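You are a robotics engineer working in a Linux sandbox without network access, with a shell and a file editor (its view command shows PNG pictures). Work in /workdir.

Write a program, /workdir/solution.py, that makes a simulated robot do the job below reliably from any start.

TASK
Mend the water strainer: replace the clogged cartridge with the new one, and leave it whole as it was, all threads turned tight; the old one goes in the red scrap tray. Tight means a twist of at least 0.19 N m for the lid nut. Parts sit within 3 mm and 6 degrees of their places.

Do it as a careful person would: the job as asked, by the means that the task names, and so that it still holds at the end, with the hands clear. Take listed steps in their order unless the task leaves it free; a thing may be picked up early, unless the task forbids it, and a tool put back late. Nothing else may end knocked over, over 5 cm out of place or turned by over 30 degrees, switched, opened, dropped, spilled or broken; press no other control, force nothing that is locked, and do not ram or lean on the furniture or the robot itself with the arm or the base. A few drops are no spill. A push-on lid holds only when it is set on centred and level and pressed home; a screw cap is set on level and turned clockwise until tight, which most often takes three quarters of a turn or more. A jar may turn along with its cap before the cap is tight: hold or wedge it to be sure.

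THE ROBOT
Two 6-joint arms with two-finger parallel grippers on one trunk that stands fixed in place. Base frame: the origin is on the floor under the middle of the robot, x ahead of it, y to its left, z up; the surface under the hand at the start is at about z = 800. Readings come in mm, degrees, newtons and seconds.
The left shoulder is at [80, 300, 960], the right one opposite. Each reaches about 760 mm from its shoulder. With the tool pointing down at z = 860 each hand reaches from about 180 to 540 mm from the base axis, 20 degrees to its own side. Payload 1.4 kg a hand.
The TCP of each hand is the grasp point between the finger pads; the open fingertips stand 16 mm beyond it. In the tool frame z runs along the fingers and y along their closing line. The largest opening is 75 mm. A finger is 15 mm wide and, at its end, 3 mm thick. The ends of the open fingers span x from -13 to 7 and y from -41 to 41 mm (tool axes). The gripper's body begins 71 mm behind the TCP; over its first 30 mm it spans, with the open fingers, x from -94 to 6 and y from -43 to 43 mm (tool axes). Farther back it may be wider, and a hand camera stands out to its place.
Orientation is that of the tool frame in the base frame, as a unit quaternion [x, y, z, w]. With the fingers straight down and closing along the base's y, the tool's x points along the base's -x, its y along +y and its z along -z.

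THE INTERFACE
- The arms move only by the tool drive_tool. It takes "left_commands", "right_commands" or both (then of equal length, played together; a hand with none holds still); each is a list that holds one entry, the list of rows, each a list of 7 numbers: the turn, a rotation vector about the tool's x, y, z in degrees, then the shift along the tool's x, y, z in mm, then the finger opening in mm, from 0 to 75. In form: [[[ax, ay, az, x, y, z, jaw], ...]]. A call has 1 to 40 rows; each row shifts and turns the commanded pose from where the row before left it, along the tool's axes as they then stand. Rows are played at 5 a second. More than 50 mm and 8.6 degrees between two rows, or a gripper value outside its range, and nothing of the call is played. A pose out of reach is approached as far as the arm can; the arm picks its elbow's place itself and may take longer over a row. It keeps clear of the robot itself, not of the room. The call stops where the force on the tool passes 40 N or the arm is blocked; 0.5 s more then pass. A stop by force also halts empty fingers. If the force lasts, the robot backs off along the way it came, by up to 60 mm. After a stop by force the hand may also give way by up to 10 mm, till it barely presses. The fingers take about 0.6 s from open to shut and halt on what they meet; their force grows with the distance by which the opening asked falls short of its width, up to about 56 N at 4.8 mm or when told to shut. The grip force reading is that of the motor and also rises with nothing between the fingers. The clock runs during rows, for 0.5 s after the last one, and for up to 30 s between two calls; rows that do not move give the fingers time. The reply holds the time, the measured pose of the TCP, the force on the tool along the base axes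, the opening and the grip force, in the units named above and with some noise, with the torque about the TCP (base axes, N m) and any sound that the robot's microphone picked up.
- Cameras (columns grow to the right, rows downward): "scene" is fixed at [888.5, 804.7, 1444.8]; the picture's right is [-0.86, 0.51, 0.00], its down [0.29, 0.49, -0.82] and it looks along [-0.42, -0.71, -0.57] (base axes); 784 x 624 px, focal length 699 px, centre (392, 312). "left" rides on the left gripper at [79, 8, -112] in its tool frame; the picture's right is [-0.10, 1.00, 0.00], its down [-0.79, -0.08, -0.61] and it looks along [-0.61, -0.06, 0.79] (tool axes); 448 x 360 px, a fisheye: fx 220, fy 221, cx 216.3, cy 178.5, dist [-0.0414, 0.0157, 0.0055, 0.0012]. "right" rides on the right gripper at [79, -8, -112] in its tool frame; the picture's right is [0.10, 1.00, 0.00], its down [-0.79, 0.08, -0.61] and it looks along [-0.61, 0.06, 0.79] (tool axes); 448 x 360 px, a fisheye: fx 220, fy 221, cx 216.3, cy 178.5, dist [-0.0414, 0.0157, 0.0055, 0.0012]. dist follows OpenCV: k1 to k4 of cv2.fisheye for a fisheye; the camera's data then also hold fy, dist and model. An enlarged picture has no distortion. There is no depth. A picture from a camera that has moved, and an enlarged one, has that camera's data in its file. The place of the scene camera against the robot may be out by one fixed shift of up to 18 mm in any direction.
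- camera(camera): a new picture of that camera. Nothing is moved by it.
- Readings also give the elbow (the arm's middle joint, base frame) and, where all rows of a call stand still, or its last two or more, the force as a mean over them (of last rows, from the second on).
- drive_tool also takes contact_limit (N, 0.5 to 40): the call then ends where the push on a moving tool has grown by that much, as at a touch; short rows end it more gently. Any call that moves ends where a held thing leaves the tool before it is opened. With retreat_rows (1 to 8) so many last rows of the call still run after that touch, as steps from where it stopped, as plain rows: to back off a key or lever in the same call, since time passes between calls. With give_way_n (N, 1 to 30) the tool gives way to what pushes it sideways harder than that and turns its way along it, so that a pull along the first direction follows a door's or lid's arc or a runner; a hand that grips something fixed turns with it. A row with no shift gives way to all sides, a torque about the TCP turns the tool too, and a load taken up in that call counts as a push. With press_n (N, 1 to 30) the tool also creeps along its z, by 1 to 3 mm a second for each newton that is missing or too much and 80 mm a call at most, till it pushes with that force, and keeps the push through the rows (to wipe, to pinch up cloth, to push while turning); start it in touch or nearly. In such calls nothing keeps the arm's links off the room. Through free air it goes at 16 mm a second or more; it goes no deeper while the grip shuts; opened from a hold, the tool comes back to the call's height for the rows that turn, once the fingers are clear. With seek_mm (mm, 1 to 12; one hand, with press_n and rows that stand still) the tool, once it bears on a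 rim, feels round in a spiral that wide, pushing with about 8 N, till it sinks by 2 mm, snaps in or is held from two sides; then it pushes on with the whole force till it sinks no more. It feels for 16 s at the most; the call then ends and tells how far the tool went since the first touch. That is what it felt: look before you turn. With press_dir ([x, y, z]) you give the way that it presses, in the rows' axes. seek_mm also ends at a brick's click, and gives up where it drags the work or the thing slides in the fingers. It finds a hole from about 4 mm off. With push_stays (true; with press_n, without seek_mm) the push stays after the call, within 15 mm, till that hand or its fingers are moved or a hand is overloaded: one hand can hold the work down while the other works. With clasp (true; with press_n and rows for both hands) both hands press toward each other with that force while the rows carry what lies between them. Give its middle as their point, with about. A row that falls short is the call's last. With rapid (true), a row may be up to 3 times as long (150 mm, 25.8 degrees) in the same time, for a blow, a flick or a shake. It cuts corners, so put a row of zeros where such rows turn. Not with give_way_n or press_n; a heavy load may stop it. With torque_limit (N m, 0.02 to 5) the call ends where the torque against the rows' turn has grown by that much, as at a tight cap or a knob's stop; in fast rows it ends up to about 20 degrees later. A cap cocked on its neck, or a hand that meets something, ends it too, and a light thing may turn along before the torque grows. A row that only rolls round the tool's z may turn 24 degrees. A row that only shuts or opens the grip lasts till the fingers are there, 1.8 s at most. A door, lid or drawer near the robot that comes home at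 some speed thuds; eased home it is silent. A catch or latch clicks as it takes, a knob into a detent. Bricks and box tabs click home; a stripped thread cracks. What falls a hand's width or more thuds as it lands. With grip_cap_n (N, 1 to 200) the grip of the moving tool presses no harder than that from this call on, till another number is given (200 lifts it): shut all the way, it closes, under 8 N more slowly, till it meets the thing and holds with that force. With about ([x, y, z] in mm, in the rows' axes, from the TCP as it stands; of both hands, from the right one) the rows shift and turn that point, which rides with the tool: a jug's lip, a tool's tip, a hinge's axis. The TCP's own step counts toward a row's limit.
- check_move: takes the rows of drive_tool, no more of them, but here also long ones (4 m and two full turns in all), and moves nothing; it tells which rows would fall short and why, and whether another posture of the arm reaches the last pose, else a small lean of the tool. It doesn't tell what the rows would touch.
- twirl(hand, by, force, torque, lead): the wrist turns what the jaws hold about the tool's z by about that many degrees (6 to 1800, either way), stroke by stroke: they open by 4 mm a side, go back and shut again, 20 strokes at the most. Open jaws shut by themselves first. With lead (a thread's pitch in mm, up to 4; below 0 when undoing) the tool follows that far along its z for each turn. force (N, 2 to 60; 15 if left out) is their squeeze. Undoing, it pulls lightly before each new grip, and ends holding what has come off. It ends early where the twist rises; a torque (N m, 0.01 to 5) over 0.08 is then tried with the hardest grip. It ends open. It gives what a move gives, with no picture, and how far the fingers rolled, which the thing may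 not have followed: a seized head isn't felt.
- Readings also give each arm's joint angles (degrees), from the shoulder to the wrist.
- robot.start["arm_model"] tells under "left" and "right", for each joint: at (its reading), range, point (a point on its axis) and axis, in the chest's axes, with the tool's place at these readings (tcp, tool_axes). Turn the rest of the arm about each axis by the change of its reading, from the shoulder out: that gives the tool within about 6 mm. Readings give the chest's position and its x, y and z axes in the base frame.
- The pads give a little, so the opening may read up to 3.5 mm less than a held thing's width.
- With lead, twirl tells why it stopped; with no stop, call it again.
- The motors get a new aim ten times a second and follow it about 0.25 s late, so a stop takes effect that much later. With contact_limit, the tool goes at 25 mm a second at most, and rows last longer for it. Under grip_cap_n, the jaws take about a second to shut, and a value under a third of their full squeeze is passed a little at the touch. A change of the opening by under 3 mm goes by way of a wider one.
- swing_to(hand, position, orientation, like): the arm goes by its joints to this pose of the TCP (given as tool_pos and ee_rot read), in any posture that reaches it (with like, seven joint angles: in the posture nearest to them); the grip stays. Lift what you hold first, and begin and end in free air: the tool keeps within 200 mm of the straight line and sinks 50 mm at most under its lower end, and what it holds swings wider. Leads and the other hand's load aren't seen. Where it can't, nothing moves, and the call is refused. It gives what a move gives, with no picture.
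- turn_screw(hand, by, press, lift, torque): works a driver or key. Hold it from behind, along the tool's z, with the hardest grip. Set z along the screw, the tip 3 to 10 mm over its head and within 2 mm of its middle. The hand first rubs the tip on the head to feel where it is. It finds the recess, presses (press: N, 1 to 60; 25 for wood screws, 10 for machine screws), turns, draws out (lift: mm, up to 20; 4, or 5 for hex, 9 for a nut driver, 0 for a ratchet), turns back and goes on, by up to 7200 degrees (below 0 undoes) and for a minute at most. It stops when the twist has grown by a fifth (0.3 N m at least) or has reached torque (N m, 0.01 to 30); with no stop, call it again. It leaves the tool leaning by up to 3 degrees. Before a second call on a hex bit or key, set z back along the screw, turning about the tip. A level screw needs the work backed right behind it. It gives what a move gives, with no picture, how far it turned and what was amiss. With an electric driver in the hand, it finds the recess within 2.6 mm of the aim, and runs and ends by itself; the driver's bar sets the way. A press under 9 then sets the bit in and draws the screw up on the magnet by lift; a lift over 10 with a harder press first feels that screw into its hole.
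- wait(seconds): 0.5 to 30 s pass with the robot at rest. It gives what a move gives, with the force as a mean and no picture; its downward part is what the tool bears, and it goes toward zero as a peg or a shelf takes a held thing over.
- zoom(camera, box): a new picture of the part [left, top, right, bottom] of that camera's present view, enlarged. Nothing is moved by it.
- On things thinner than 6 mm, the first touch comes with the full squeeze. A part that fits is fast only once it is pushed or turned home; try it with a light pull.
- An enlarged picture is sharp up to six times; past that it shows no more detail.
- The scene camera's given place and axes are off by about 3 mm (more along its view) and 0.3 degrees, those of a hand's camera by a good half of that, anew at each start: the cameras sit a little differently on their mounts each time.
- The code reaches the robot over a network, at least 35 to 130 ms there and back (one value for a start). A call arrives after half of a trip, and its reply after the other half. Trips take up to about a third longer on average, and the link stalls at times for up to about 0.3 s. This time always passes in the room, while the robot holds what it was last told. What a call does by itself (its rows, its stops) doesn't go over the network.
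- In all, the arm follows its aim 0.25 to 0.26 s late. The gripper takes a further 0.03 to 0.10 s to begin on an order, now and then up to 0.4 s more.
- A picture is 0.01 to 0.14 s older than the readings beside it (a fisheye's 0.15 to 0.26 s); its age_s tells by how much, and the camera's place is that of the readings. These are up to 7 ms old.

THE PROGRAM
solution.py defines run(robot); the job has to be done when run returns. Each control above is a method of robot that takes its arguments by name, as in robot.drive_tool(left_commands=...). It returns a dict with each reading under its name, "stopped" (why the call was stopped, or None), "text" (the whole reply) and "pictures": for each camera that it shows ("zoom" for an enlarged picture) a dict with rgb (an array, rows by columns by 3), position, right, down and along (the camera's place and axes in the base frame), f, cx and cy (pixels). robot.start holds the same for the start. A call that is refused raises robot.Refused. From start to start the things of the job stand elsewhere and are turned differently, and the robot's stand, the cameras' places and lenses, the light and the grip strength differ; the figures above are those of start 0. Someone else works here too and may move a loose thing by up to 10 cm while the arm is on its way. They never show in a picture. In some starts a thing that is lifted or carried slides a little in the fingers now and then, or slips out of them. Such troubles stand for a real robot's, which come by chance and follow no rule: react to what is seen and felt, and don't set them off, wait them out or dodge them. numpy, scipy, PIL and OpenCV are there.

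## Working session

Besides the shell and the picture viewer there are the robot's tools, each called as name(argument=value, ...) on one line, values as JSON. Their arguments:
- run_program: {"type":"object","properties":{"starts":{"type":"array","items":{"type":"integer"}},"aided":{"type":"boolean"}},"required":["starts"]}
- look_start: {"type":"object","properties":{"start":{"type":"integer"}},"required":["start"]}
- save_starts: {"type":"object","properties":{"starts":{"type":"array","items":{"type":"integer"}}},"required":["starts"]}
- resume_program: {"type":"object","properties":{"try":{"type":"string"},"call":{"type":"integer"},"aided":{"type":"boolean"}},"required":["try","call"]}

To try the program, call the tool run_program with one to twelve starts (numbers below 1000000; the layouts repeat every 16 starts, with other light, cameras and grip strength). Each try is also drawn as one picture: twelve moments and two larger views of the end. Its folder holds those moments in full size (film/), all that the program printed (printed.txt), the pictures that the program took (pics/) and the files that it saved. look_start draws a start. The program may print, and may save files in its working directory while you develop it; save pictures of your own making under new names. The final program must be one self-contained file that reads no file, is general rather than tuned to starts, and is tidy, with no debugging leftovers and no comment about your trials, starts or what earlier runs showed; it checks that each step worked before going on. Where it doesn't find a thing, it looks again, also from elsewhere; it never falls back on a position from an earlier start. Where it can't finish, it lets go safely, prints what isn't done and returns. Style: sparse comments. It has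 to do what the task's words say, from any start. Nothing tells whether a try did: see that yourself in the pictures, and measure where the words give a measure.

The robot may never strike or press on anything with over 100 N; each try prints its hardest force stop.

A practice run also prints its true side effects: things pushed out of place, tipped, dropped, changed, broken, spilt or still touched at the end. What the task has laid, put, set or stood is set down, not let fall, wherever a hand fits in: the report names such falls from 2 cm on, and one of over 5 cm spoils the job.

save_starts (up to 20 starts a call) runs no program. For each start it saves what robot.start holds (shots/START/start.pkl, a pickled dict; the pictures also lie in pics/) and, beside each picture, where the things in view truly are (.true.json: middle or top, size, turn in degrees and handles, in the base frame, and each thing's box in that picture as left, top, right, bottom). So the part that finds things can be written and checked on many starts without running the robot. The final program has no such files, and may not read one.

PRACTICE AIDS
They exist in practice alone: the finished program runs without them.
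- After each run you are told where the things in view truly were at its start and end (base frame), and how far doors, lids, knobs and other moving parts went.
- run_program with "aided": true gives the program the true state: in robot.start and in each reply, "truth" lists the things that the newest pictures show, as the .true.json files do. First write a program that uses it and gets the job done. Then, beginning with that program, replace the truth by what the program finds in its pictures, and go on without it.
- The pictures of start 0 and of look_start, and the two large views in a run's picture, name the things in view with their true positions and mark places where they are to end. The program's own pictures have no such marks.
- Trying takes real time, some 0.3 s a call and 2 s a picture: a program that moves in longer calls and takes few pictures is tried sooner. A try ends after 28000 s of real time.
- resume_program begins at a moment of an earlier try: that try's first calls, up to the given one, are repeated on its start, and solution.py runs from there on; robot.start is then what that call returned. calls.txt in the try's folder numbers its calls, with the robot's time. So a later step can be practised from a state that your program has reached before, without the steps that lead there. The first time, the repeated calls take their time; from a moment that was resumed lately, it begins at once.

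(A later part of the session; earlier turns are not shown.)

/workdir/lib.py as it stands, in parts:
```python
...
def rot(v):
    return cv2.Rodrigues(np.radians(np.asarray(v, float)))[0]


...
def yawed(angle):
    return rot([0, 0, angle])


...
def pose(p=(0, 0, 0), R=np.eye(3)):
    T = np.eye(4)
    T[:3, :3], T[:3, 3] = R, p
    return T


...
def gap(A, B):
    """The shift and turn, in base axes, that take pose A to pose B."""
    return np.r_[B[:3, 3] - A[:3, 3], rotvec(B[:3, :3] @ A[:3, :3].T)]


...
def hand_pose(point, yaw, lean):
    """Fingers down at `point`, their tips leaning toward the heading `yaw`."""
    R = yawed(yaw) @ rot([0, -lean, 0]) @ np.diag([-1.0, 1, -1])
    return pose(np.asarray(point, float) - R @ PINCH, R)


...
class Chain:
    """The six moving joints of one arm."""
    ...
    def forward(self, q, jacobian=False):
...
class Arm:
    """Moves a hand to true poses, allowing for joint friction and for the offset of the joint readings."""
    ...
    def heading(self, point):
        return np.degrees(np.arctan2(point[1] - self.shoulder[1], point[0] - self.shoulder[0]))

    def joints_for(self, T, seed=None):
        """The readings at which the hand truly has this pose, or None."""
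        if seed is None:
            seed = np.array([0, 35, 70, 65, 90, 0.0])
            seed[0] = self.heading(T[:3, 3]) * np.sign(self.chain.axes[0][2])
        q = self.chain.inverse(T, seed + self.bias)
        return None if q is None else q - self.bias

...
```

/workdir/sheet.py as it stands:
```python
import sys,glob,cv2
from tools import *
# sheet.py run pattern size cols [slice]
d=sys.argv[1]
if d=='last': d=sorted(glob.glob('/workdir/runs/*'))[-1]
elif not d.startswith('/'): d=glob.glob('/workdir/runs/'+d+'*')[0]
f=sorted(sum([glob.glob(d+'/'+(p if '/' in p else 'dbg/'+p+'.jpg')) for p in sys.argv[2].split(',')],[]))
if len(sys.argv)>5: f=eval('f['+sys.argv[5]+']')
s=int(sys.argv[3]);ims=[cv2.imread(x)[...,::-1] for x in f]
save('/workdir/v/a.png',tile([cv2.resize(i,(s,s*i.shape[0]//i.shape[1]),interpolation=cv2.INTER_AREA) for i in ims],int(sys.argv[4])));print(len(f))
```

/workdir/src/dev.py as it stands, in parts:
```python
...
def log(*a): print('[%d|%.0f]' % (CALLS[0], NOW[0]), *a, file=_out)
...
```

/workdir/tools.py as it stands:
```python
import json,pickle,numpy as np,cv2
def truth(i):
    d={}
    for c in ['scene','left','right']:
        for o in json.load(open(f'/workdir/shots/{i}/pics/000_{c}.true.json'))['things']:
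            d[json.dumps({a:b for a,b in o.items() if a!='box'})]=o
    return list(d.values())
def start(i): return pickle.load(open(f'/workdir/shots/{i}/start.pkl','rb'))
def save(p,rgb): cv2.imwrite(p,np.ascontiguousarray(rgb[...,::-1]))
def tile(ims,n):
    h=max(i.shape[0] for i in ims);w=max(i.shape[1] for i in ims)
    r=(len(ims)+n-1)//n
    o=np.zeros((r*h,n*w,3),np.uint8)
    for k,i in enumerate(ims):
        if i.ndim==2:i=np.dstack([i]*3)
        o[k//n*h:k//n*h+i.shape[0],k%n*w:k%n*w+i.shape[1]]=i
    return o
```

run_program(starts=[0,9,14], aided=true)

```text
start 0: the program ran to its end; ended at 77 s after 48 calls; force stops 0; side effects: strainer nut1 is still touched; picture: runs/010_start0/film.png
truly, at the start (base frame, mm): strainer body middle [378.0, -104.0, 830.0], turned -77.0 degrees; new cartridge middle [478.0, -89.0, 825.0], turned 152.0 degrees; strainer lid middle [378.0, -104.0, 854.0], turned -77.0 degrees; lid nut middle [365.0, -50.0, 858.0], turned -77.0 degrees; lid nut middle [391.0, -159.0, 858.0], turned -77.0 degrees; red scrap tray top [418.0, 113.0, 804.0], turned -89.0 degrees; strainer leaflet middle [383.0, 401.0, 933.0], turned -92.0 degrees; spares board middle [395.0, -372.0, 810.0], turned -101.0 degrees; scrap tray middle [418.0, 113.0, 815.0], turned -89.0 degrees; tool head middle [555.0, -304.0, 825.0], turned 147.0 degrees; green sample pin middle [570.0, 229.0, 831.0], turned -90.0 degrees; yellow sample pin middle [548.0, 157.0, 831.0], turned -90.0 degrees; silver sample puck middle [570.0, 250.0, 812.0], turned -90.0 degrees; white sample pin middle [540.0, 133.0, 831.0], turned -90.0 degrees; yellow sample pin middle [590.0, 243.0, 831.0], turned -90.0 degrees; green sample pin middle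 [572.0, 157.0, 831.0], turned -90.0 degrees
truly, at the end (base frame, mm): strainer body middle [373.0, -104.0, 833.0], turned -83.0 degrees; new cartridge middle [478.0, -89.0, 825.0], turned 152.0 degrees; strainer lid middle [374.0, -103.0, 856.0], turned -83.0 degrees; lid nut middle [368.0, -47.0, 859.0], turned -83.0 degrees; lid nut middle [381.0, -159.0, 864.0], turned -54.0 degrees; red scrap tray top [418.0, 113.0, 804.0], turned -89.0 degrees; strainer leaflet middle [383.0, 401.0, 933.0], turned -92.0 degrees; tool head middle [555.0, -304.0, 825.0], turned 147.0 degrees; spares board middle [395.0, -372.0, 810.0], turned -101.0 degrees; scrap tray middle [418.0, 113.0, 815.0], turned -89.0 degrees; scan button middle [688.0, -200.0, 863.0], slid to -0.0 (shut 0.0, open 3.0); right shutter button middle [688.0, -110.0, 863.0], slid to -0.0 (shut 0.0, open 3.0); red sample pin middle [560.0, 119.0, 831.0], turned -90.0 degrees; white sample pin middle [540.0, 133.0, 831.0], turned -90.0 degrees; left shutter button middle [688.0, -20.0, 863.0], slid to -0.0 (shut 0.0, open 3.0); red sample puck middle [560.0, 140.0, 812.0], turned -90.0 degrees
truly, parts that move: right shutter button slides from 0 (shut) to 3 (open) mm: -0 at the start, -0 to -0 on the way, -0 at the end; scan button slides from 0 (shut) to 3 (open) mm: -0 at the start, -0 to -0 on the way, -0 at the end; left shutter button slides from 0 (shut) to 3 (open) mm: -0 at the start, -0 to -0 on the way, -0 at the end

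start 9: the program ran to its end; ended at 82 s after 48 calls; force stops 0; side effects: none; picture: runs/010_start9/film.png
truly, at the start (base frame, mm): strainer body middle [361.0, 25.0, 830.0], turned -29.0 degrees; new cartridge middle [479.0, -139.0, 825.0], turned 15.0 degrees; strainer lid middle [361.0, 25.0, 854.0], turned -29.0 degrees; lid nut middle [312.0, 52.0, 858.0], turned -29.0 degrees; lid nut middle [410.0, -2.0, 858.0], turned -29.0 degrees; red scrap tray top [411.0, 198.0, 804.0], turned -88.0 degrees; spares board middle [328.0, -168.0, 810.0], turned -90.0 degrees; scrap tray middle [411.0, 198.0, 815.0], turned -88.0 degrees; white sample pin middle [540.0, 233.0, 831.0], turned -90.0 degrees; yellow sample pin middle [548.0, 257.0, 831.0], turned -90.0 degrees; red sample pin middle [560.0, 219.0, 831.0], turned -90.0 degrees; strainer leaflet middle [358.0, 495.0, 933.0], turned -88.0 degrees; red sample puck middle [560.0, 240.0, 812.0], turned -90.0 degrees; green sample pin middle [572.0, 257.0, 831.0], turned -90.0 degrees; blue sample pin middle [580.0, 233.0, 831.0], turned -90.0 degrees; tool head middle [555.0, -204.0, 825.0], turned 147.0 degrees
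truly, at the end (base frame, mm): strainer body middle [361.0, 25.0, 830.0], turned -29.0 degrees; new cartridge middle [479.0, -139.0, 825.0], turned 15.0 degrees; strainer lid middle [361.0, 25.0, 854.0], turned -29.0 degrees; lid nut middle [312.0, 53.0, 858.0], turned -29.0 degrees; lid nut middle [409.0, -2.0, 858.0], turned 117.0 degrees; red scrap tray top [411.0, 198.0, 804.0], turned -88.0 degrees; spares board middle [328.0, -168.0, 810.0], turned -90.0 degrees; scrap tray middle [411.0, 198.0, 815.0], turned -88.0 degrees; tool head middle [555.0, -204.0, 825.0], turned 147.0 degrees; strainer leaflet middle [358.0, 495.0, 933.0], turned -88.0 degrees; red sample pin middle [560.0, 219.0, 831.0], turned -90.0 degrees; white sample pin middle [540.0, 233.0, 831.0], turned -90.0 degrees; right shutter button middle [688.0, -10.0, 863.0], slid to -0.0 (shut 0.0, open 3.0); left shutter button middle [688.0, 80.0, 863.0], slid to -0.0 (shut 0.0, open 3.0); scan button middle [688.0, -100.0, 863.0], slid to -0.0 (shut 0.0, open 3.0); red sample puck middle [560.0, 240.0, 812.0], turned -90.0 degrees
truly, parts that move: right shutter button slides from 0 (shut) to 3 (open) mm: -0 at the start, -0 to -0 on the way, -0 at the end; left shutter button slides from 0 (shut) to 3 (open) mm: -0 at the start, -0 to -0 on the way, -0 at the end; scan button slides from 0 (shut) to 3 (open) mm: -0 at the start, -0 to -0 on the way, -0 at the end

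start 14: the program ran to its end; ended at 108 s after 60 calls; force stops 0; side effects: strainer nut1 is still touched; picture: runs/010_start14/film.png
truly, at the start (base frame, mm): strainer body middle [375.0, 6.0, 830.0], turned -107.0 degrees; new cartridge middle [464.0, 20.0, 825.0], turned 3.0 degrees; strainer lid middle [375.0, 6.0, 854.0], turned -107.0 degrees; lid nut middle [392.0, 60.0, 858.0], turned -107.0 degrees; lid nut middle [359.0, -47.0, 858.0], turned -107.0 degrees; red scrap tray top [341.0, 218.0, 804.0], turned -91.0 degrees; spares board middle [383.0, -274.0, 810.0], turned -103.0 degrees; left shutter lamp middle [552.0, -423.0, 885.0], turned -90.0 degrees; tool head middle [555.0, -204.0, 825.0], turned 147.0 degrees; x-ray lamp middle [514.0, -500.0, 885.0], turned -90.0 degrees; scrap tray middle [341.0, 218.0, 815.0], turned -91.0 degrees; right shutter lamp middle [499.0, -576.0, 885.0], turned -90.0 degrees; left mirror knob middle [640.0, -437.0, 1039.0], turned to 0.0 degrees (shut -150.0, open 150.0); scan button middle [688.0, -100.0, 863.0], slid to -0.0 (shut 0.0, open 3.0); white sample pin middle [540.0, 234.0, 831.0], turned -90.0 degrees; red sample pin middle [560.0, 219.0, 831.0], turned -90.0 degrees
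truly, at the end (base frame, mm): strainer body middle [375.0, 6.0, 830.0], turned -107.0 degrees; new cartridge middle [464.0, 20.0, 825.0], turned 3.0 degrees; strainer lid middle [375.0, 6.0, 854.0], turned -107.0 degrees; lid nut middle [392.0, 60.0, 858.0], turned -107.0 degrees; lid nut middle [354.0, -50.0, 889.0], turned 148.0 degrees; red scrap tray top [341.0, 218.0, 804.0], turned -91.0 degrees; scrap tray middle [341.0, 218.0, 815.0], turned -91.0 degrees; tool head middle [555.0, -204.0, 825.0], turned 147.0 degrees; spares board middle [383.0, -274.0, 810.0], turned -103.0 degrees; strainer leaflet middle [371.0, 513.0, 933.0], turned -91.0 degrees; right shutter button middle [688.0, -10.0, 863.0], slid to -0.0 (shut 0.0, open 3.0); scan button middle [688.0, -100.0, 863.0], slid to -0.0 (shut 0.0, open 3.0); red sample pin middle [560.0, 219.0, 831.0], turned -90.0 degrees; white sample pin middle [540.0, 234.0, 831.0], turned -90.0 degrees; yellow sample pin middle [548.0, 257.0, 831.0], turned -90.0 degrees; left shutter button middle [688.0, 80.0, 863.0], slid to -0.0 (shut 0.0, open 3.0)
truly, parts that move: left mirror knob turns from -150 (shut) to 150 (open) degrees: 0 at the start, 0 to 0 on the way, 0 at the end; scan button slides from 0 (shut) to 3 (open) mm: -0 at the start, -0 to -0 on the way, -0 at the end; right shutter button slides from 0 (shut) to 3 (open) mm: -0 at the start, -0 to -0 on the way, -0 at the end; left shutter button slides from 0 (shut) to 3 (open) mm: -0 at the start, -0 to -0 on the way, -0 at the end
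```

```bash
cd /workdir; cut -c1-200 runs/010_start0/out.txt; tail -n 12 runs/010_start{9,14}/out.txt | cut -c1-200
```

```text
[3|4] sight 0.81 [ 2.  -0.   1.8 -0.7 -1.3  1. ]
[6|8] sight 0.82 [-0.1 -0.1  0.6  0.8  0.1 -0.1]
[8|10] sight 0.90 [-4.7 -0.1 -0.8  0.2  0.7  2.6]
[10|12] sight 0.83 [-0.3 -0.3 -0.5 -0.1  0.6  0.2]
[12|14] sight 0.83 [ 0.3  2.7  0.7  0.4  0.9 -0.7]
[14|16] sight 0.84 [ 4.4 -2.   0.1 -0.3 -0.2 -3.7]
[16|18] sight 0.91 [ 0.6 -0.5  0.2  0.1 -0.3  0.2]
[18|20] sight 0.82 [ 2.   1.3 -0.4  0.3 -0.6 -1.3]
[20|22] sight 0.78 [-1.1 -0.3  0.3 -0.2 -0.3 -0.2]
[22|24] sight 0.84 [-1.3 -0.6 -0.  -0.5  0.5 -0.1]
[24|26] sight 0.91 [-1.5 -0.   0.4 -0.2  1.1  0.8]
[26|28] sight 0.85 [-4.5  1.2 -0.1 -0.1  0.1  4.2]
[28|30] sight 0.80 [ 0.5  0.6  0.2  0.4 -0.9  0.8]
[30|32] sight 0.82 [ 0.3 -0.6 -0.   0.4 -0.5 -0.1]
[32|35] sight 0.92 [ 4.8 -1.6  0.  -0.6  0.9 -5.3]
[32|35]   bias [-0.1 -0.4  0.9 -0.3 -0.6 -0.1] [ 376.3 -104.9  -78.5]
[33|37] down [ 0.4 -1.7 57.5]
[34|40] turned [-2.2 -0.2 59.4] [-0.4 -0.3 -5.5] [-33.  29.  -9.] [ 0.3 -1.5 -1.4  1.4  0.3 -5.6] [390.0, -159.0, 859.0] 120.0 1 ner body [378, -104, 831] y-77 t1
[35|43] back [-1.3  1.7 62.4] [391.0, -159.0, 859.0] 124.0 17
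[36|47] turned [-1.1  0.4 62.8] [3.8 0.4 5.2] [-9. 49. -6.] [ 0.4  0.2  0.8  1.3  0.1 -5.9] [390.0, -159.0, 859.0] -40.0 1 ner body [378, -104, 831] y-77 t1
[37|50] back [ 0.3 -4.  56.7] [391.0, -159.0, 859.0] -36.0 19
[38|53] turned [-1.9 -1.6 58.5] [ 0.5 -0.2 -5.8] [-27.  28.  -4.] [ 0.2 -1.7 -1.6  1.4  0.1 -5.7] [388.0, -160.0, 860.0] 161.0 0 ner body [377, -105, 831] y-78 t0
[39|56] back [-0.9  2.8 65.3] [389.0, -160.0, 860.0] 164.0 20
[40|60] turned [-1.2 -1.5 65.5] [2.6 0.9 5.2] [-14.  49.  -7.] [ 0.3  0.3  1.   0.6  0.3 -5.8] [388.0, -160.0, 860.0] 1.0 0 ner body [377, -105, 831] y-78 t0
[41|63] back [-0.5 -3.7 59.6] [389.0, -160.0, 860.0] 5.0 18
[42|66] turned [-1.1 -1.5 61.3] [ 0.2 -0.4 -6.4] [-23.  26.  -4.] [ 0.3 -1.4 -1.6  0.9  0.1 -3.3] [388.0, -160.0, 861.0] -157.0 0 ner body [377, -105, 831] y-78 t0
[43|70] back [-0.5  3.8 66.8] [389.0, -160.0, 861.0] -155.0 16
[44|73] turned [-1.4 -1.3 66.2] [2.5 0.3 8.4] [-7. 47. -6.] [ 0.3  1.3  1.3  0.4  0.2 -5.8] [389.0, -160.0, 861.0] 41.0 0 ner body [377, -105, 831] y-78 t0
[45|74]   pull [-0.1 -0.6 67.4] [ 0.   0.1 -6.1] [389.0, -160.0, 861.0]
[48|77] end 23.4 lid nut [368, -47, 859] y-83 t3 | lid nut [381, -159, 864] y-54 t3 | ner body [373, -104, 833] y-83 t3
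==> runs/010_start9/out.txt <==
[35|46] back [ 5.1 -4.1 58.4] [410.0, -2.0, 859.0] 169.0 21
[36|50] turned [11.8 11.7 65.6] [ 0.5 -1.  -0.3] [-2. -4. -2.] [ 0.7  0.3 -1.   4.5 -2.  -5.4] [410.0, -2.0, 859.0] 159.0 0 ner body [361, 25, 830] y-29 t0
[37|53] back [  7.  -14.4  60. ] [410.0, -2.0, 858.0] 155.0 27
[38|56] turned [10.7 12.9 65.4] [ 0.4 -2.6 -2.2] [ -1. -11.  -3.] [ 0.6  0.2 -0.9  4.7 -2.  -5.6] [410.0, -2.0, 858.0] 150.0 0 ner body [361, 25, 830] y-29 t0
[39|60] back [ 7.5 -7.7 60.4] [410.0, -2.0, 858.0] 151.0 25
[40|63] turned [11.2 11.8 66.4] [ 1.  -2.  -0.6] [ 2. -7. -1.] [ 0.7  0.3 -0.9  4.5 -1.9 -5.5] [410.0, -2.0, 858.0] 150.0 0 ner body [361, 25, 830] y-29 t0
[41|67] back [  5.4 -12.8  60.4] [410.0, -2.0, 858.0] 148.0 28
[42|70] turned [11.3 11.  66.9] [-1.7 -2.8 -0.8] [  0. -13.  -1.] [ 0.7  0.3 -0.9  4.3 -2.1 -5.8] [409.0, -2.0, 858.0] 138.0 0 ner body [361, 25, 830] y-29 t0
[43|73] back [  5.9 -16.3  62.2] [409.0, -2.0, 858.0] 128.0 26
[44|77] turned [11.  11.  67.6] [-0.5 -2.1 -2.1] [ 1. -7. -4.] [ 0.7  0.2 -0.8  3.8 -2.1 -3.4] [409.0, -2.0, 858.0] 117.0 0 ner body [361, 25, 830] y-29 t0
[45|78]   pull [ 9.8 11.4 70.3] [-1.2 -2.2 -2.6] [409.0, -2.0, 858.0]
[48|82] end 0.0 lid nut [312, 53, 858] y-29 t0 | lid nut [409, -2, 858] y117 t0 | ner body [361, 25, 830] y-29 t0

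==> runs/010_start14/out.txt <==
[44|77] turned [-4.4 -4.1 64.1] [4.4 2.7 3.5] [-43.  61.  -2.] [ 0.3  0.1  0.7  2.   1.1 -5.9] [359.0, -47.0, 861.0] 11.0 0 ner body [375, 6, 831] y-107 t0
[45|78]   pull [-3.  -3.5 64.7] [-3.7 -1.8 -5.1] [359.0, -47.0, 861.0]
[47|82] back [ 1.1 -1.2 63.2] [359.0, -47.0, 861.0] 16.0 23
[48|86] turned [-4.3 -4.7 64.8] [ 0.3  0.2 -3.1] [-42.  59.  -3.] [ 0.3 -0.  -0.9  0.9  1.1 -1.6] [358.0, -47.0, 862.0] -143.0 0 ner body [375, 6, 831] y-107 t0
[49|87]   pull [-3.1 -4.2 65.7] [ 0.6  0.3 -8.4] [358.0, -47.0, 862.0]
[51|91] back [ 0.7 -0.  63.6] [359.0, -47.0, 862.0] -142.0 23
[52|95] turned [-3.9 -4.1 65.1] [0.2 0.9 0.7] [ 2.  0. -2.] [ 0.1  0.  -0.1  1.3  0.5 -3.3] [358.0, -47.0, 862.0] 58.0 2 ner body [375, 6, 830] y-107 t0
[53|96]   pull [-2.1 -1.6 67.6] [-0.4  1.7 -2.7] [359.0, -48.0, 864.0]
[55|100] back [ 3.5 -3.4 62.5] [359.0, -47.0, 862.0] 48.0 21
[56|103] turned [-4.1 -3.6 65.3] [-1.5 -1.3 -2.4] [ 0. -3.  1.] [ 0.  -0.  -1.   1.8  0.4 -5.5] [359.0, -48.0, 864.0] -115.0 1 ner body [375, 6, 830] y-107 t0
[57|104]   pull [-1.9 -1.2 67.1] [-0.8  0.3 -2.7] [359.0, -48.0, 865.0]
[60|108] end 23.5 lid nut [392, 60, 858] y-107 t0 | lid nut [354, -50, 889] y148 t1 | ner body [375, 6, 830] y-107 t0
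```

```bash
cd /workdir && sed -n 15,22p runs/010_start9/out.txt | cut -c1-200; cat > t7.py <<'E'
from lib import *
from tools import *
from scipy.optimize import least_squares
np.set_printoptions(linewidth=200,suppress=True,precision=2)
for i in (0,9,14):
    L,ch,b=pickle.load(open(f'runs/010_start{i}/log.pkl','rb'))
    C=Chain.__new__(Chain);C.__dict__=ch
    Q=np.array([l[0] for l in L]);AIM=np.array([l[1] for l in L])
    way=np.sign(np.diff(np.vstack([C.q0,Q]),axis=0))
    def res(x,use):
        S=pose([x[6],x[7],800],yawed(x[8]));M=pose(x[9:12],rot(x[12:15]))
        r=[gap(S,C.forward(q+x[:6]+x[15:21]*w*use[0]+x[21]*q[5]/100*np.eye(6)[5]*use[1])@M@l[2]) for q,w,l in zip(Q,way,L)]
        return np.array(r)
    for use in ((0,0),(1,0),(1,1)):
        x0=np.zeros(22);x0[6:9]=[*b['centre'][:2],b['yaw']]
        sig=np.r_[[3]*6,1,1,1,[1.5]*3,[.3]*3,[2]*6,2]
        s=least_squares(lambda x:np.r_[(res(x,use)/.3).ravel(),(x-x0)/sig],x0);x=s.x
        print(i,use,'rms',res(x,use).std(0),'b',x[:6],'M',x[9:15],'bl',x[15:])
    if i==0:
        x[15:]=0
        print(np.c_[Q[:,5],(AIM-Q),res(x,(0,0))].round(1))
E
python3 t7.py
```

```text
[32|37] sight 0.63 [ 2.3 -4.7  0.4 -1.4  0.  -2.5]
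[32|37]   bias [ 0.7  1.5 -2.4  2.2  1.  -0.5] [360.2  24.8 -29.6]
[33|40] down [-0.8 -0.9 59.8]
[34|43] turned [-7.5  4.3 60.7] [-0.5 -1.2 -0.5] [-17.  49.  -4.] [ 0.   0.  -1.1  2.   1.3 -6.2] [409.0, -2.0, 859.0] 168.0 0 ner body [361, 25, 831] y-29 t0
[35|46] back [ 5.1 -4.1 58.4] [410.0, -2.0, 859.0] 169.0 21
[36|50] turned [11.8 11.7 65.6] [ 0.5 -1.  -0.3] [-2. -4. -2.] [ 0.7  0.3 -1.   4.5 -2.  -5.4] [410.0, -2.0, 859.0] 159.0 0 ner body [361, 25, 830] y-29 t0
[37|53] back [  7.  -14.4  60. ] [410.0, -2.0, 858.0] 155.0 27
[38|56] turned [10.7 12.9 65.4] [ 0.4 -2.6 -2.2] [ -1. -11.  -3.] [ 0.6  0.2 -0.9  4.7 -2.  -5.6] [410.0, -2.0, 858.0] 150.0 0 ner body [361, 25, 830] y-29 t0
0 (0, 0) rms [2.36 0.7  0.43 0.27 0.48 2.22] b [-0.1   0.28  0.07 -0.23 -0.48  1.34] M [ 0.19 -2.15 -0.91  0.17  0.2   0.08] bl [0. 0. 0. 0. 0. 0. 0.]
0 (1, 0) rms [0.85 0.67 0.35 0.22 0.44 0.83] b [-0.33  0.14  0.17 -0.21 -0.52  0.27] M [-0.42 -0.56 -0.37 -0.01  0.11  0.02] bl [-0.2   0.01  0.07 -0.27 -0.19 -1.76  0.  ]
0 (1, 1) rms [0.85 0.67 0.35 0.22 0.44 0.83] b [-0.33  0.14  0.17 -0.21 -0.52  0.27] M [-0.42 -0.56 -0.37 -0.01  0.11  0.02] bl [-0.2   0.01  0.07 -0.27 -0.19 -1.76 -0.  ]
[[  8.3   0.1   1.5  -2.2  -0.1   0.4  -0.9   2.2   0.3   0.6  -0.3  -0.9   0.2]
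 [  0.4   0.1  -1.3  -0.9  -1.   -0.   -0.    2.1   0.    0.7   0.4  -0.7   0.1]
 [-30.3   0.2  -1.2   0.6   0.6  -0.8  -1.9  -2.6   0.2  -0.2   0.2  -0.1   2.7]
 [-62.3   0.5   1.   -1.    0.6  -0.5  -1.6  -3.1  -0.5  -0.8  -0.3   0.4   2.8]
 [-96.5   0.3   0.1  -0.2   0.7  -0.5  -1.4  -2.6   1.3  -0.4   0.    0.8   2.2]
 [-64.    0.    1.1  -0.9  -1.    0.5   1.6   1.7  -0.4  -0.3  -0.3   0.2  -1.5]
 [-31.6  -0.3  -1.2   0.4  -0.7   0.5   1.6   2.3  -0.9  -0.    0.1  -0.1  -1.1]
 [ -0.3  -0.3  -0.1  -0.7  -0.9   0.9   2.    4.4   0.4  -0.2   0.4  -0.5  -2.4]
 [ 32.3  -0.4  -1.4   0.7   0.4   0.8   1.9   3.9  -0.2   0.2   0.2  -0.7  -2.5]
 [ 65.   -0.5  -1.2   0.7   0.7   0.5   1.6   3.1  -1.1   0.1  -0.3  -0.2  -2.6]
 [ 98.8  -0.2  -0.   -1.    0.7   0.5   1.7   1.6  -1.3   0.3  -0.2   0.6  -1.8]
 [ 64.    0.1   0.8  -0.7  -0.9  -0.6  -1.4  -2.7  -0.1   0.   -0.2   0.2   2.3]
 [ 32.2   0.2  -0.    0.7  -0.8  -0.5  -1.9  -1.8   0.6   0.1   0.2  -0.6   2.9]
 [ -0.    0.4  -1.4  -0.3  -0.8  -0.5  -1.5  -1.4   0.2   0.2   0.3  -0.6   2.8]
 [ 97.7  -0.2  -1.5   0.7   0.4   0.3   1.9   2.7  -1.4   0.4  -0.3   0.6  -2.6]]
9 (0, 0) rms [1.45 0.55 0.73 0.54 0.32 1.25] b [ 0.42  1.37 -2.33  2.21  1.52  1.14] M [ 2.42 -1.47 -0.8   0.1   0.33  0.06] bl [0. 0. 0. 0. 0. 0. 0.]
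9 (1, 0) rms [0.45 0.61 0.66 0.49 0.24 0.51] b [ 0.34  0.7  -1.01  1.55  1.45  1.01] M [ 1.77 -1.04 -1.14  0.14  0.29  0.04] bl [-0.12 -0.07  0.   -0.17 -0.24 -0.93  0.  ]
9 (1, 1) rms [0.45 0.61 0.66 0.49 0.24 0.5 ] b [ 0.33  0.7  -1.01  1.54  1.45  1.04] M [ 1.82 -1.01 -1.16  0.15  0.29  0.04] bl [-0.12 -0.07 -0.   -0.17 -0.24 -0.91 -0.09]
14 (0, 0) rms [2.22 1.62 0.76 0.36 0.28 1.48] b [-0.45  1.63 -0.07  3.08  3.07 -3.74] M [ 1.04  1.79 -5.07  0.09  0.66 -0.09] bl [0. 0. 0. 0. 0. 0. 0.]
14 (1, 0) rms [0.8  0.72 0.56 0.37 0.23 0.62] b [-0.12  2.08 -0.45  3.08  2.98 -0.55] M [ 0.1  -0.07 -6.13  0.67  0.67 -0.  ] bl [-0.27 -0.06  0.04 -0.12 -0.1  -0.85  0.  ]
14 (1, 1) rms [0.79 0.7  0.56 0.36 0.23 0.65] b [-0.13  2.09 -0.55  3.14  2.98 -0.61] M [ 0.12  0.05 -5.79  0.66  0.68 -0.01] bl [-0.27 -0.06  0.03 -0.12 -0.1  -0.81 -0.24]
```

```bash
cd /workdir && python3 sheet.py 010_start9 '*_s' 300 5 0:15
```

```text
15
```

View /workdir/v/a.png

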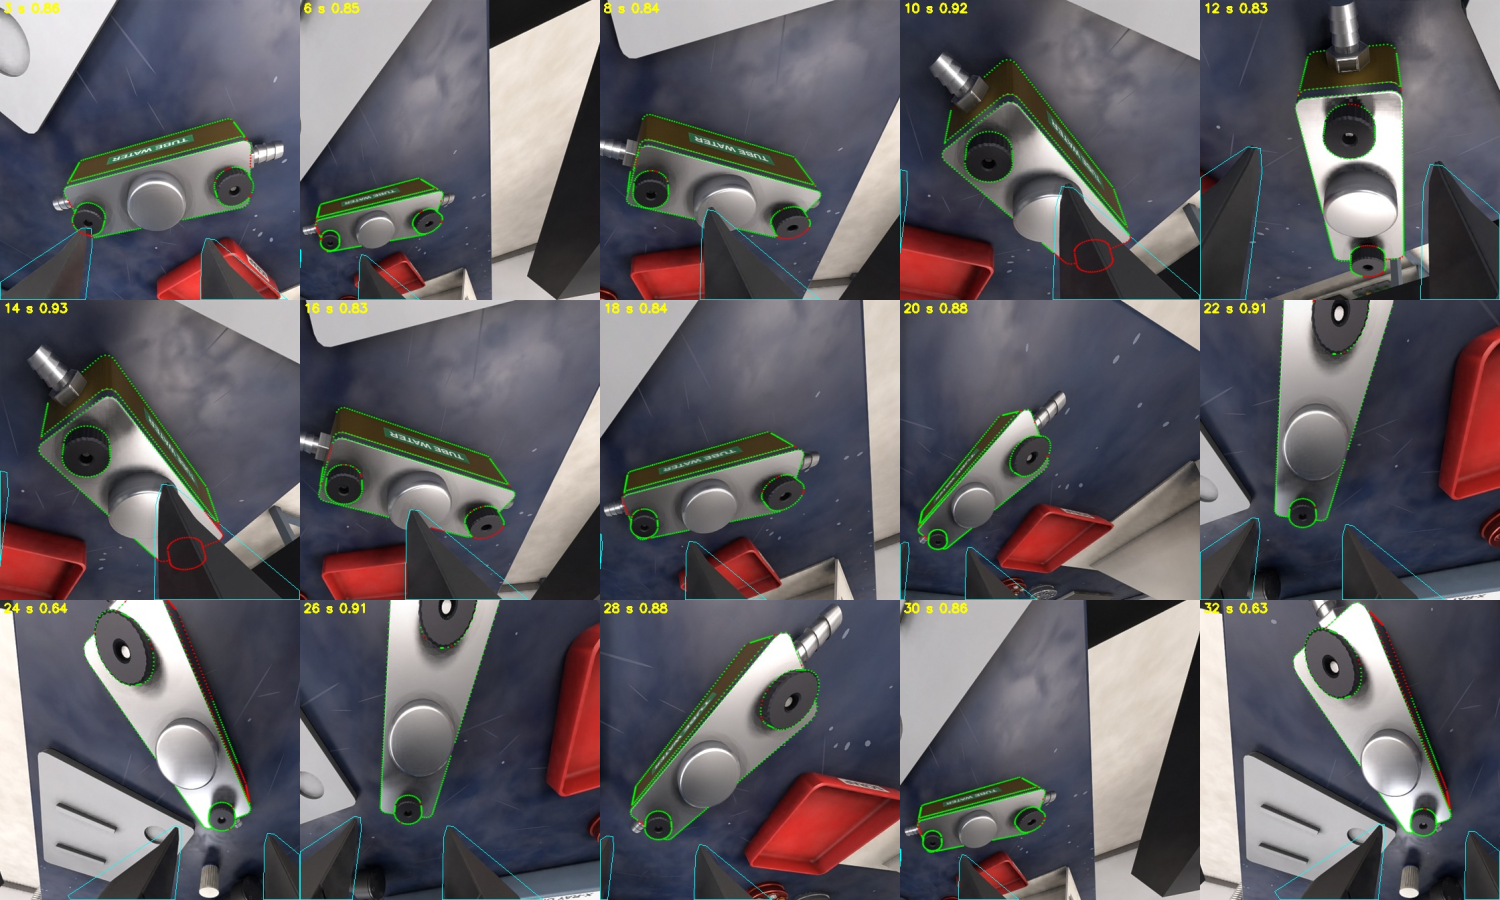

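```bash
cd /workdir && sed -i 's/if i==0:/if i==9:/; s/np.c_\[Q\[:,5\],/np.c_[Q,/' t7.py && python3 t7.py | sed -n 7,21p; sed -n 30,40p runs/010_start9/calls.txt; python3 - <<'E'
from lib import *
from tools import *
np.set_printoptions(linewidth=200,suppress=True,precision=1)
class R: start=start(9)
A=Arm(R,'right'); c=np.array([410,-2,860]); h=A.heading(c)
for d in range(-100,101,25): print(d,A.joints_for(hand_pose(c,h+d,10)))
print(A.chain.points, A.chain.axes, A.chain.tool)
E
```

```text
[[ 46.8  40.2  62.9  66.7  91.3   6.8   0.5   1.3  -1.2  -0.6   0.4  -0.9   0.4  -0.    0.7   0.1  -0.9   0.2]
 [ 40.5  42.8  62.4  62.   89.4   0.1  -0.1   0.1   0.3   0.3  -0.9   0.1   0.7   0.2   0.2   0.9  -0.2   0. ]
 [ 40.8  42.9  62.9  63.9  83.6 -30.2   0.4  -0.    1.    0.6  -0.9  -1.8  -1.6  -0.5  -1.3   0.5   0.1   1.9]
 [ 41.5  43.1  62.3  68.   79.3 -62.7   0.5   1.3  -0.9   0.8  -0.7  -1.9  -1.5  -0.5  -0.9  -0.1   0.2   1.9]
 [ 41.8  43.5  61.4  74.7  78.4 -97.    0.5   1.2  -0.6   0.5  -0.6  -1.4  -1.8   0.2  -1.5  -0.5   0.6   1.3]
 [ 41.8  43.8  61.1  69.1  79.3 -63.4   0.4   1.2   0.5  -0.7   0.6   1.6   0.3   1.5  -1.1  -0.1   0.   -0.4]
 [ 41.2  43.6  61.4  65.1  83.  -30.8  -0.4   0.4   1.   -1.    0.6   1.7   2.4  -0.3  -0.7   0.4  -0.   -1. ]
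 [ 39.7  43.8  61.2  63.4  88.2   0.9  -0.3   0.1   0.3  -1.2   0.8   1.7   1.9   0.7  -0.1   0.6  -0.   -1.4]
 [ 38.9  43.7  62.5  64.1  93.8  32.8  -0.4  -1.4   0.7   0.7   0.6   1.8   1.6  -0.    1.    0.   -0.4  -1.7]
 [ 38.2  43.5  62.5  68.4  97.4  64.8  -0.3  -1.6  -0.1   0.7   0.9   1.7   1.4  -0.3   0.5  -0.3   0.1  -1. ]
 [ 38.2  43.5  61.2  75.2  98.8  99.2  -0.1   0.1  -0.8   0.6   0.6   1.4   0.7  -0.8  -0.5  -0.9   0.1  -0.9]
 [ 38.3  43.5  62.   69.3  98.1  64.9   0.1   0.2   0.5  -0.6  -0.7  -1.6  -1.6  -0.3   0.1  -0.2   0.4   1.2]
 [ 39.1  43.9  60.7  65.6  94.3  32.6   0.5   1.6  -1.4  -0.5  -0.7  -1.7  -2.1  -0.1  -0.5   0.   -0.2   1.4]
 [ 40.2  43.9  60.7  63.5  88.9   0.1   0.4   1.4   0.2  -0.4  -0.6  -1.1  -0.9   1.1  -0.2   0.9  -0.2   1.1]
 [ 38.7  43.9  61.3  74.4  98.6  98.6  -0.4  -1.3  -1.2   1.1   0.6   1.9   2.    0.    0.3  -0.8  -0.2  -1.5]]
30 34.8 s zoom
31 37.4 s drive_tool
32 37.6 s zoom
33 39.8 s drive_tool
34 43.3 s drive_tool
35 46.2 s drive_tool
36 49.9 s drive_tool
37 53.0 s drive_tool
38 56.5 s drive_tool
39 59.7 s drive_tool
40 63.2 s drive_tool
-100 [38.8 45.8 64.5 71.2 99.9 98.6]
-75 [38.9 45.8 64.6 66.8 99.6 73.2]
-50 [39.2 45.8 64.6 63.  97.5 48.4]
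-25 [39.7 45.8 64.7 60.4 94.1 24. ]
0 [40.4 45.8 64.7 59.5 90.   0. ]
25 [ 41.1  45.8  64.7  60.4  85.9 -24. ]
50 [ 41.6  45.8  64.7  63.   82.5 -48.4]
75 [ 41.9  45.8  64.6  66.8  80.4 -73.2]
100 [ 42.   45.8  64.5  71.2  80.1 -98.6]
[[  59.6 -300.   919. ]
 [  75.2 -287.5  959.9]
 [  97.3 -269.8 1222.4]
 [ 290.6 -115.4 1271.8]
 [ 321.8  -90.4 1198. ]
 [ 291.2 -115.  1162.5]] [[ 0.   0.   1. ]
 [-0.6  0.8  0. ]
 [-0.6  0.8  0. ]
 [-0.6  0.8  0. ]
 [-0.8 -0.6 -0. ]
 [ 0.   0.  -1. ]] [[  -1.    -0.     0.   248.1]
 [  -0.     1.     0.  -114.9]
 [  -0.     0.    -1.  1031.2]
 [   0.     0.     0.     1. ]]
```

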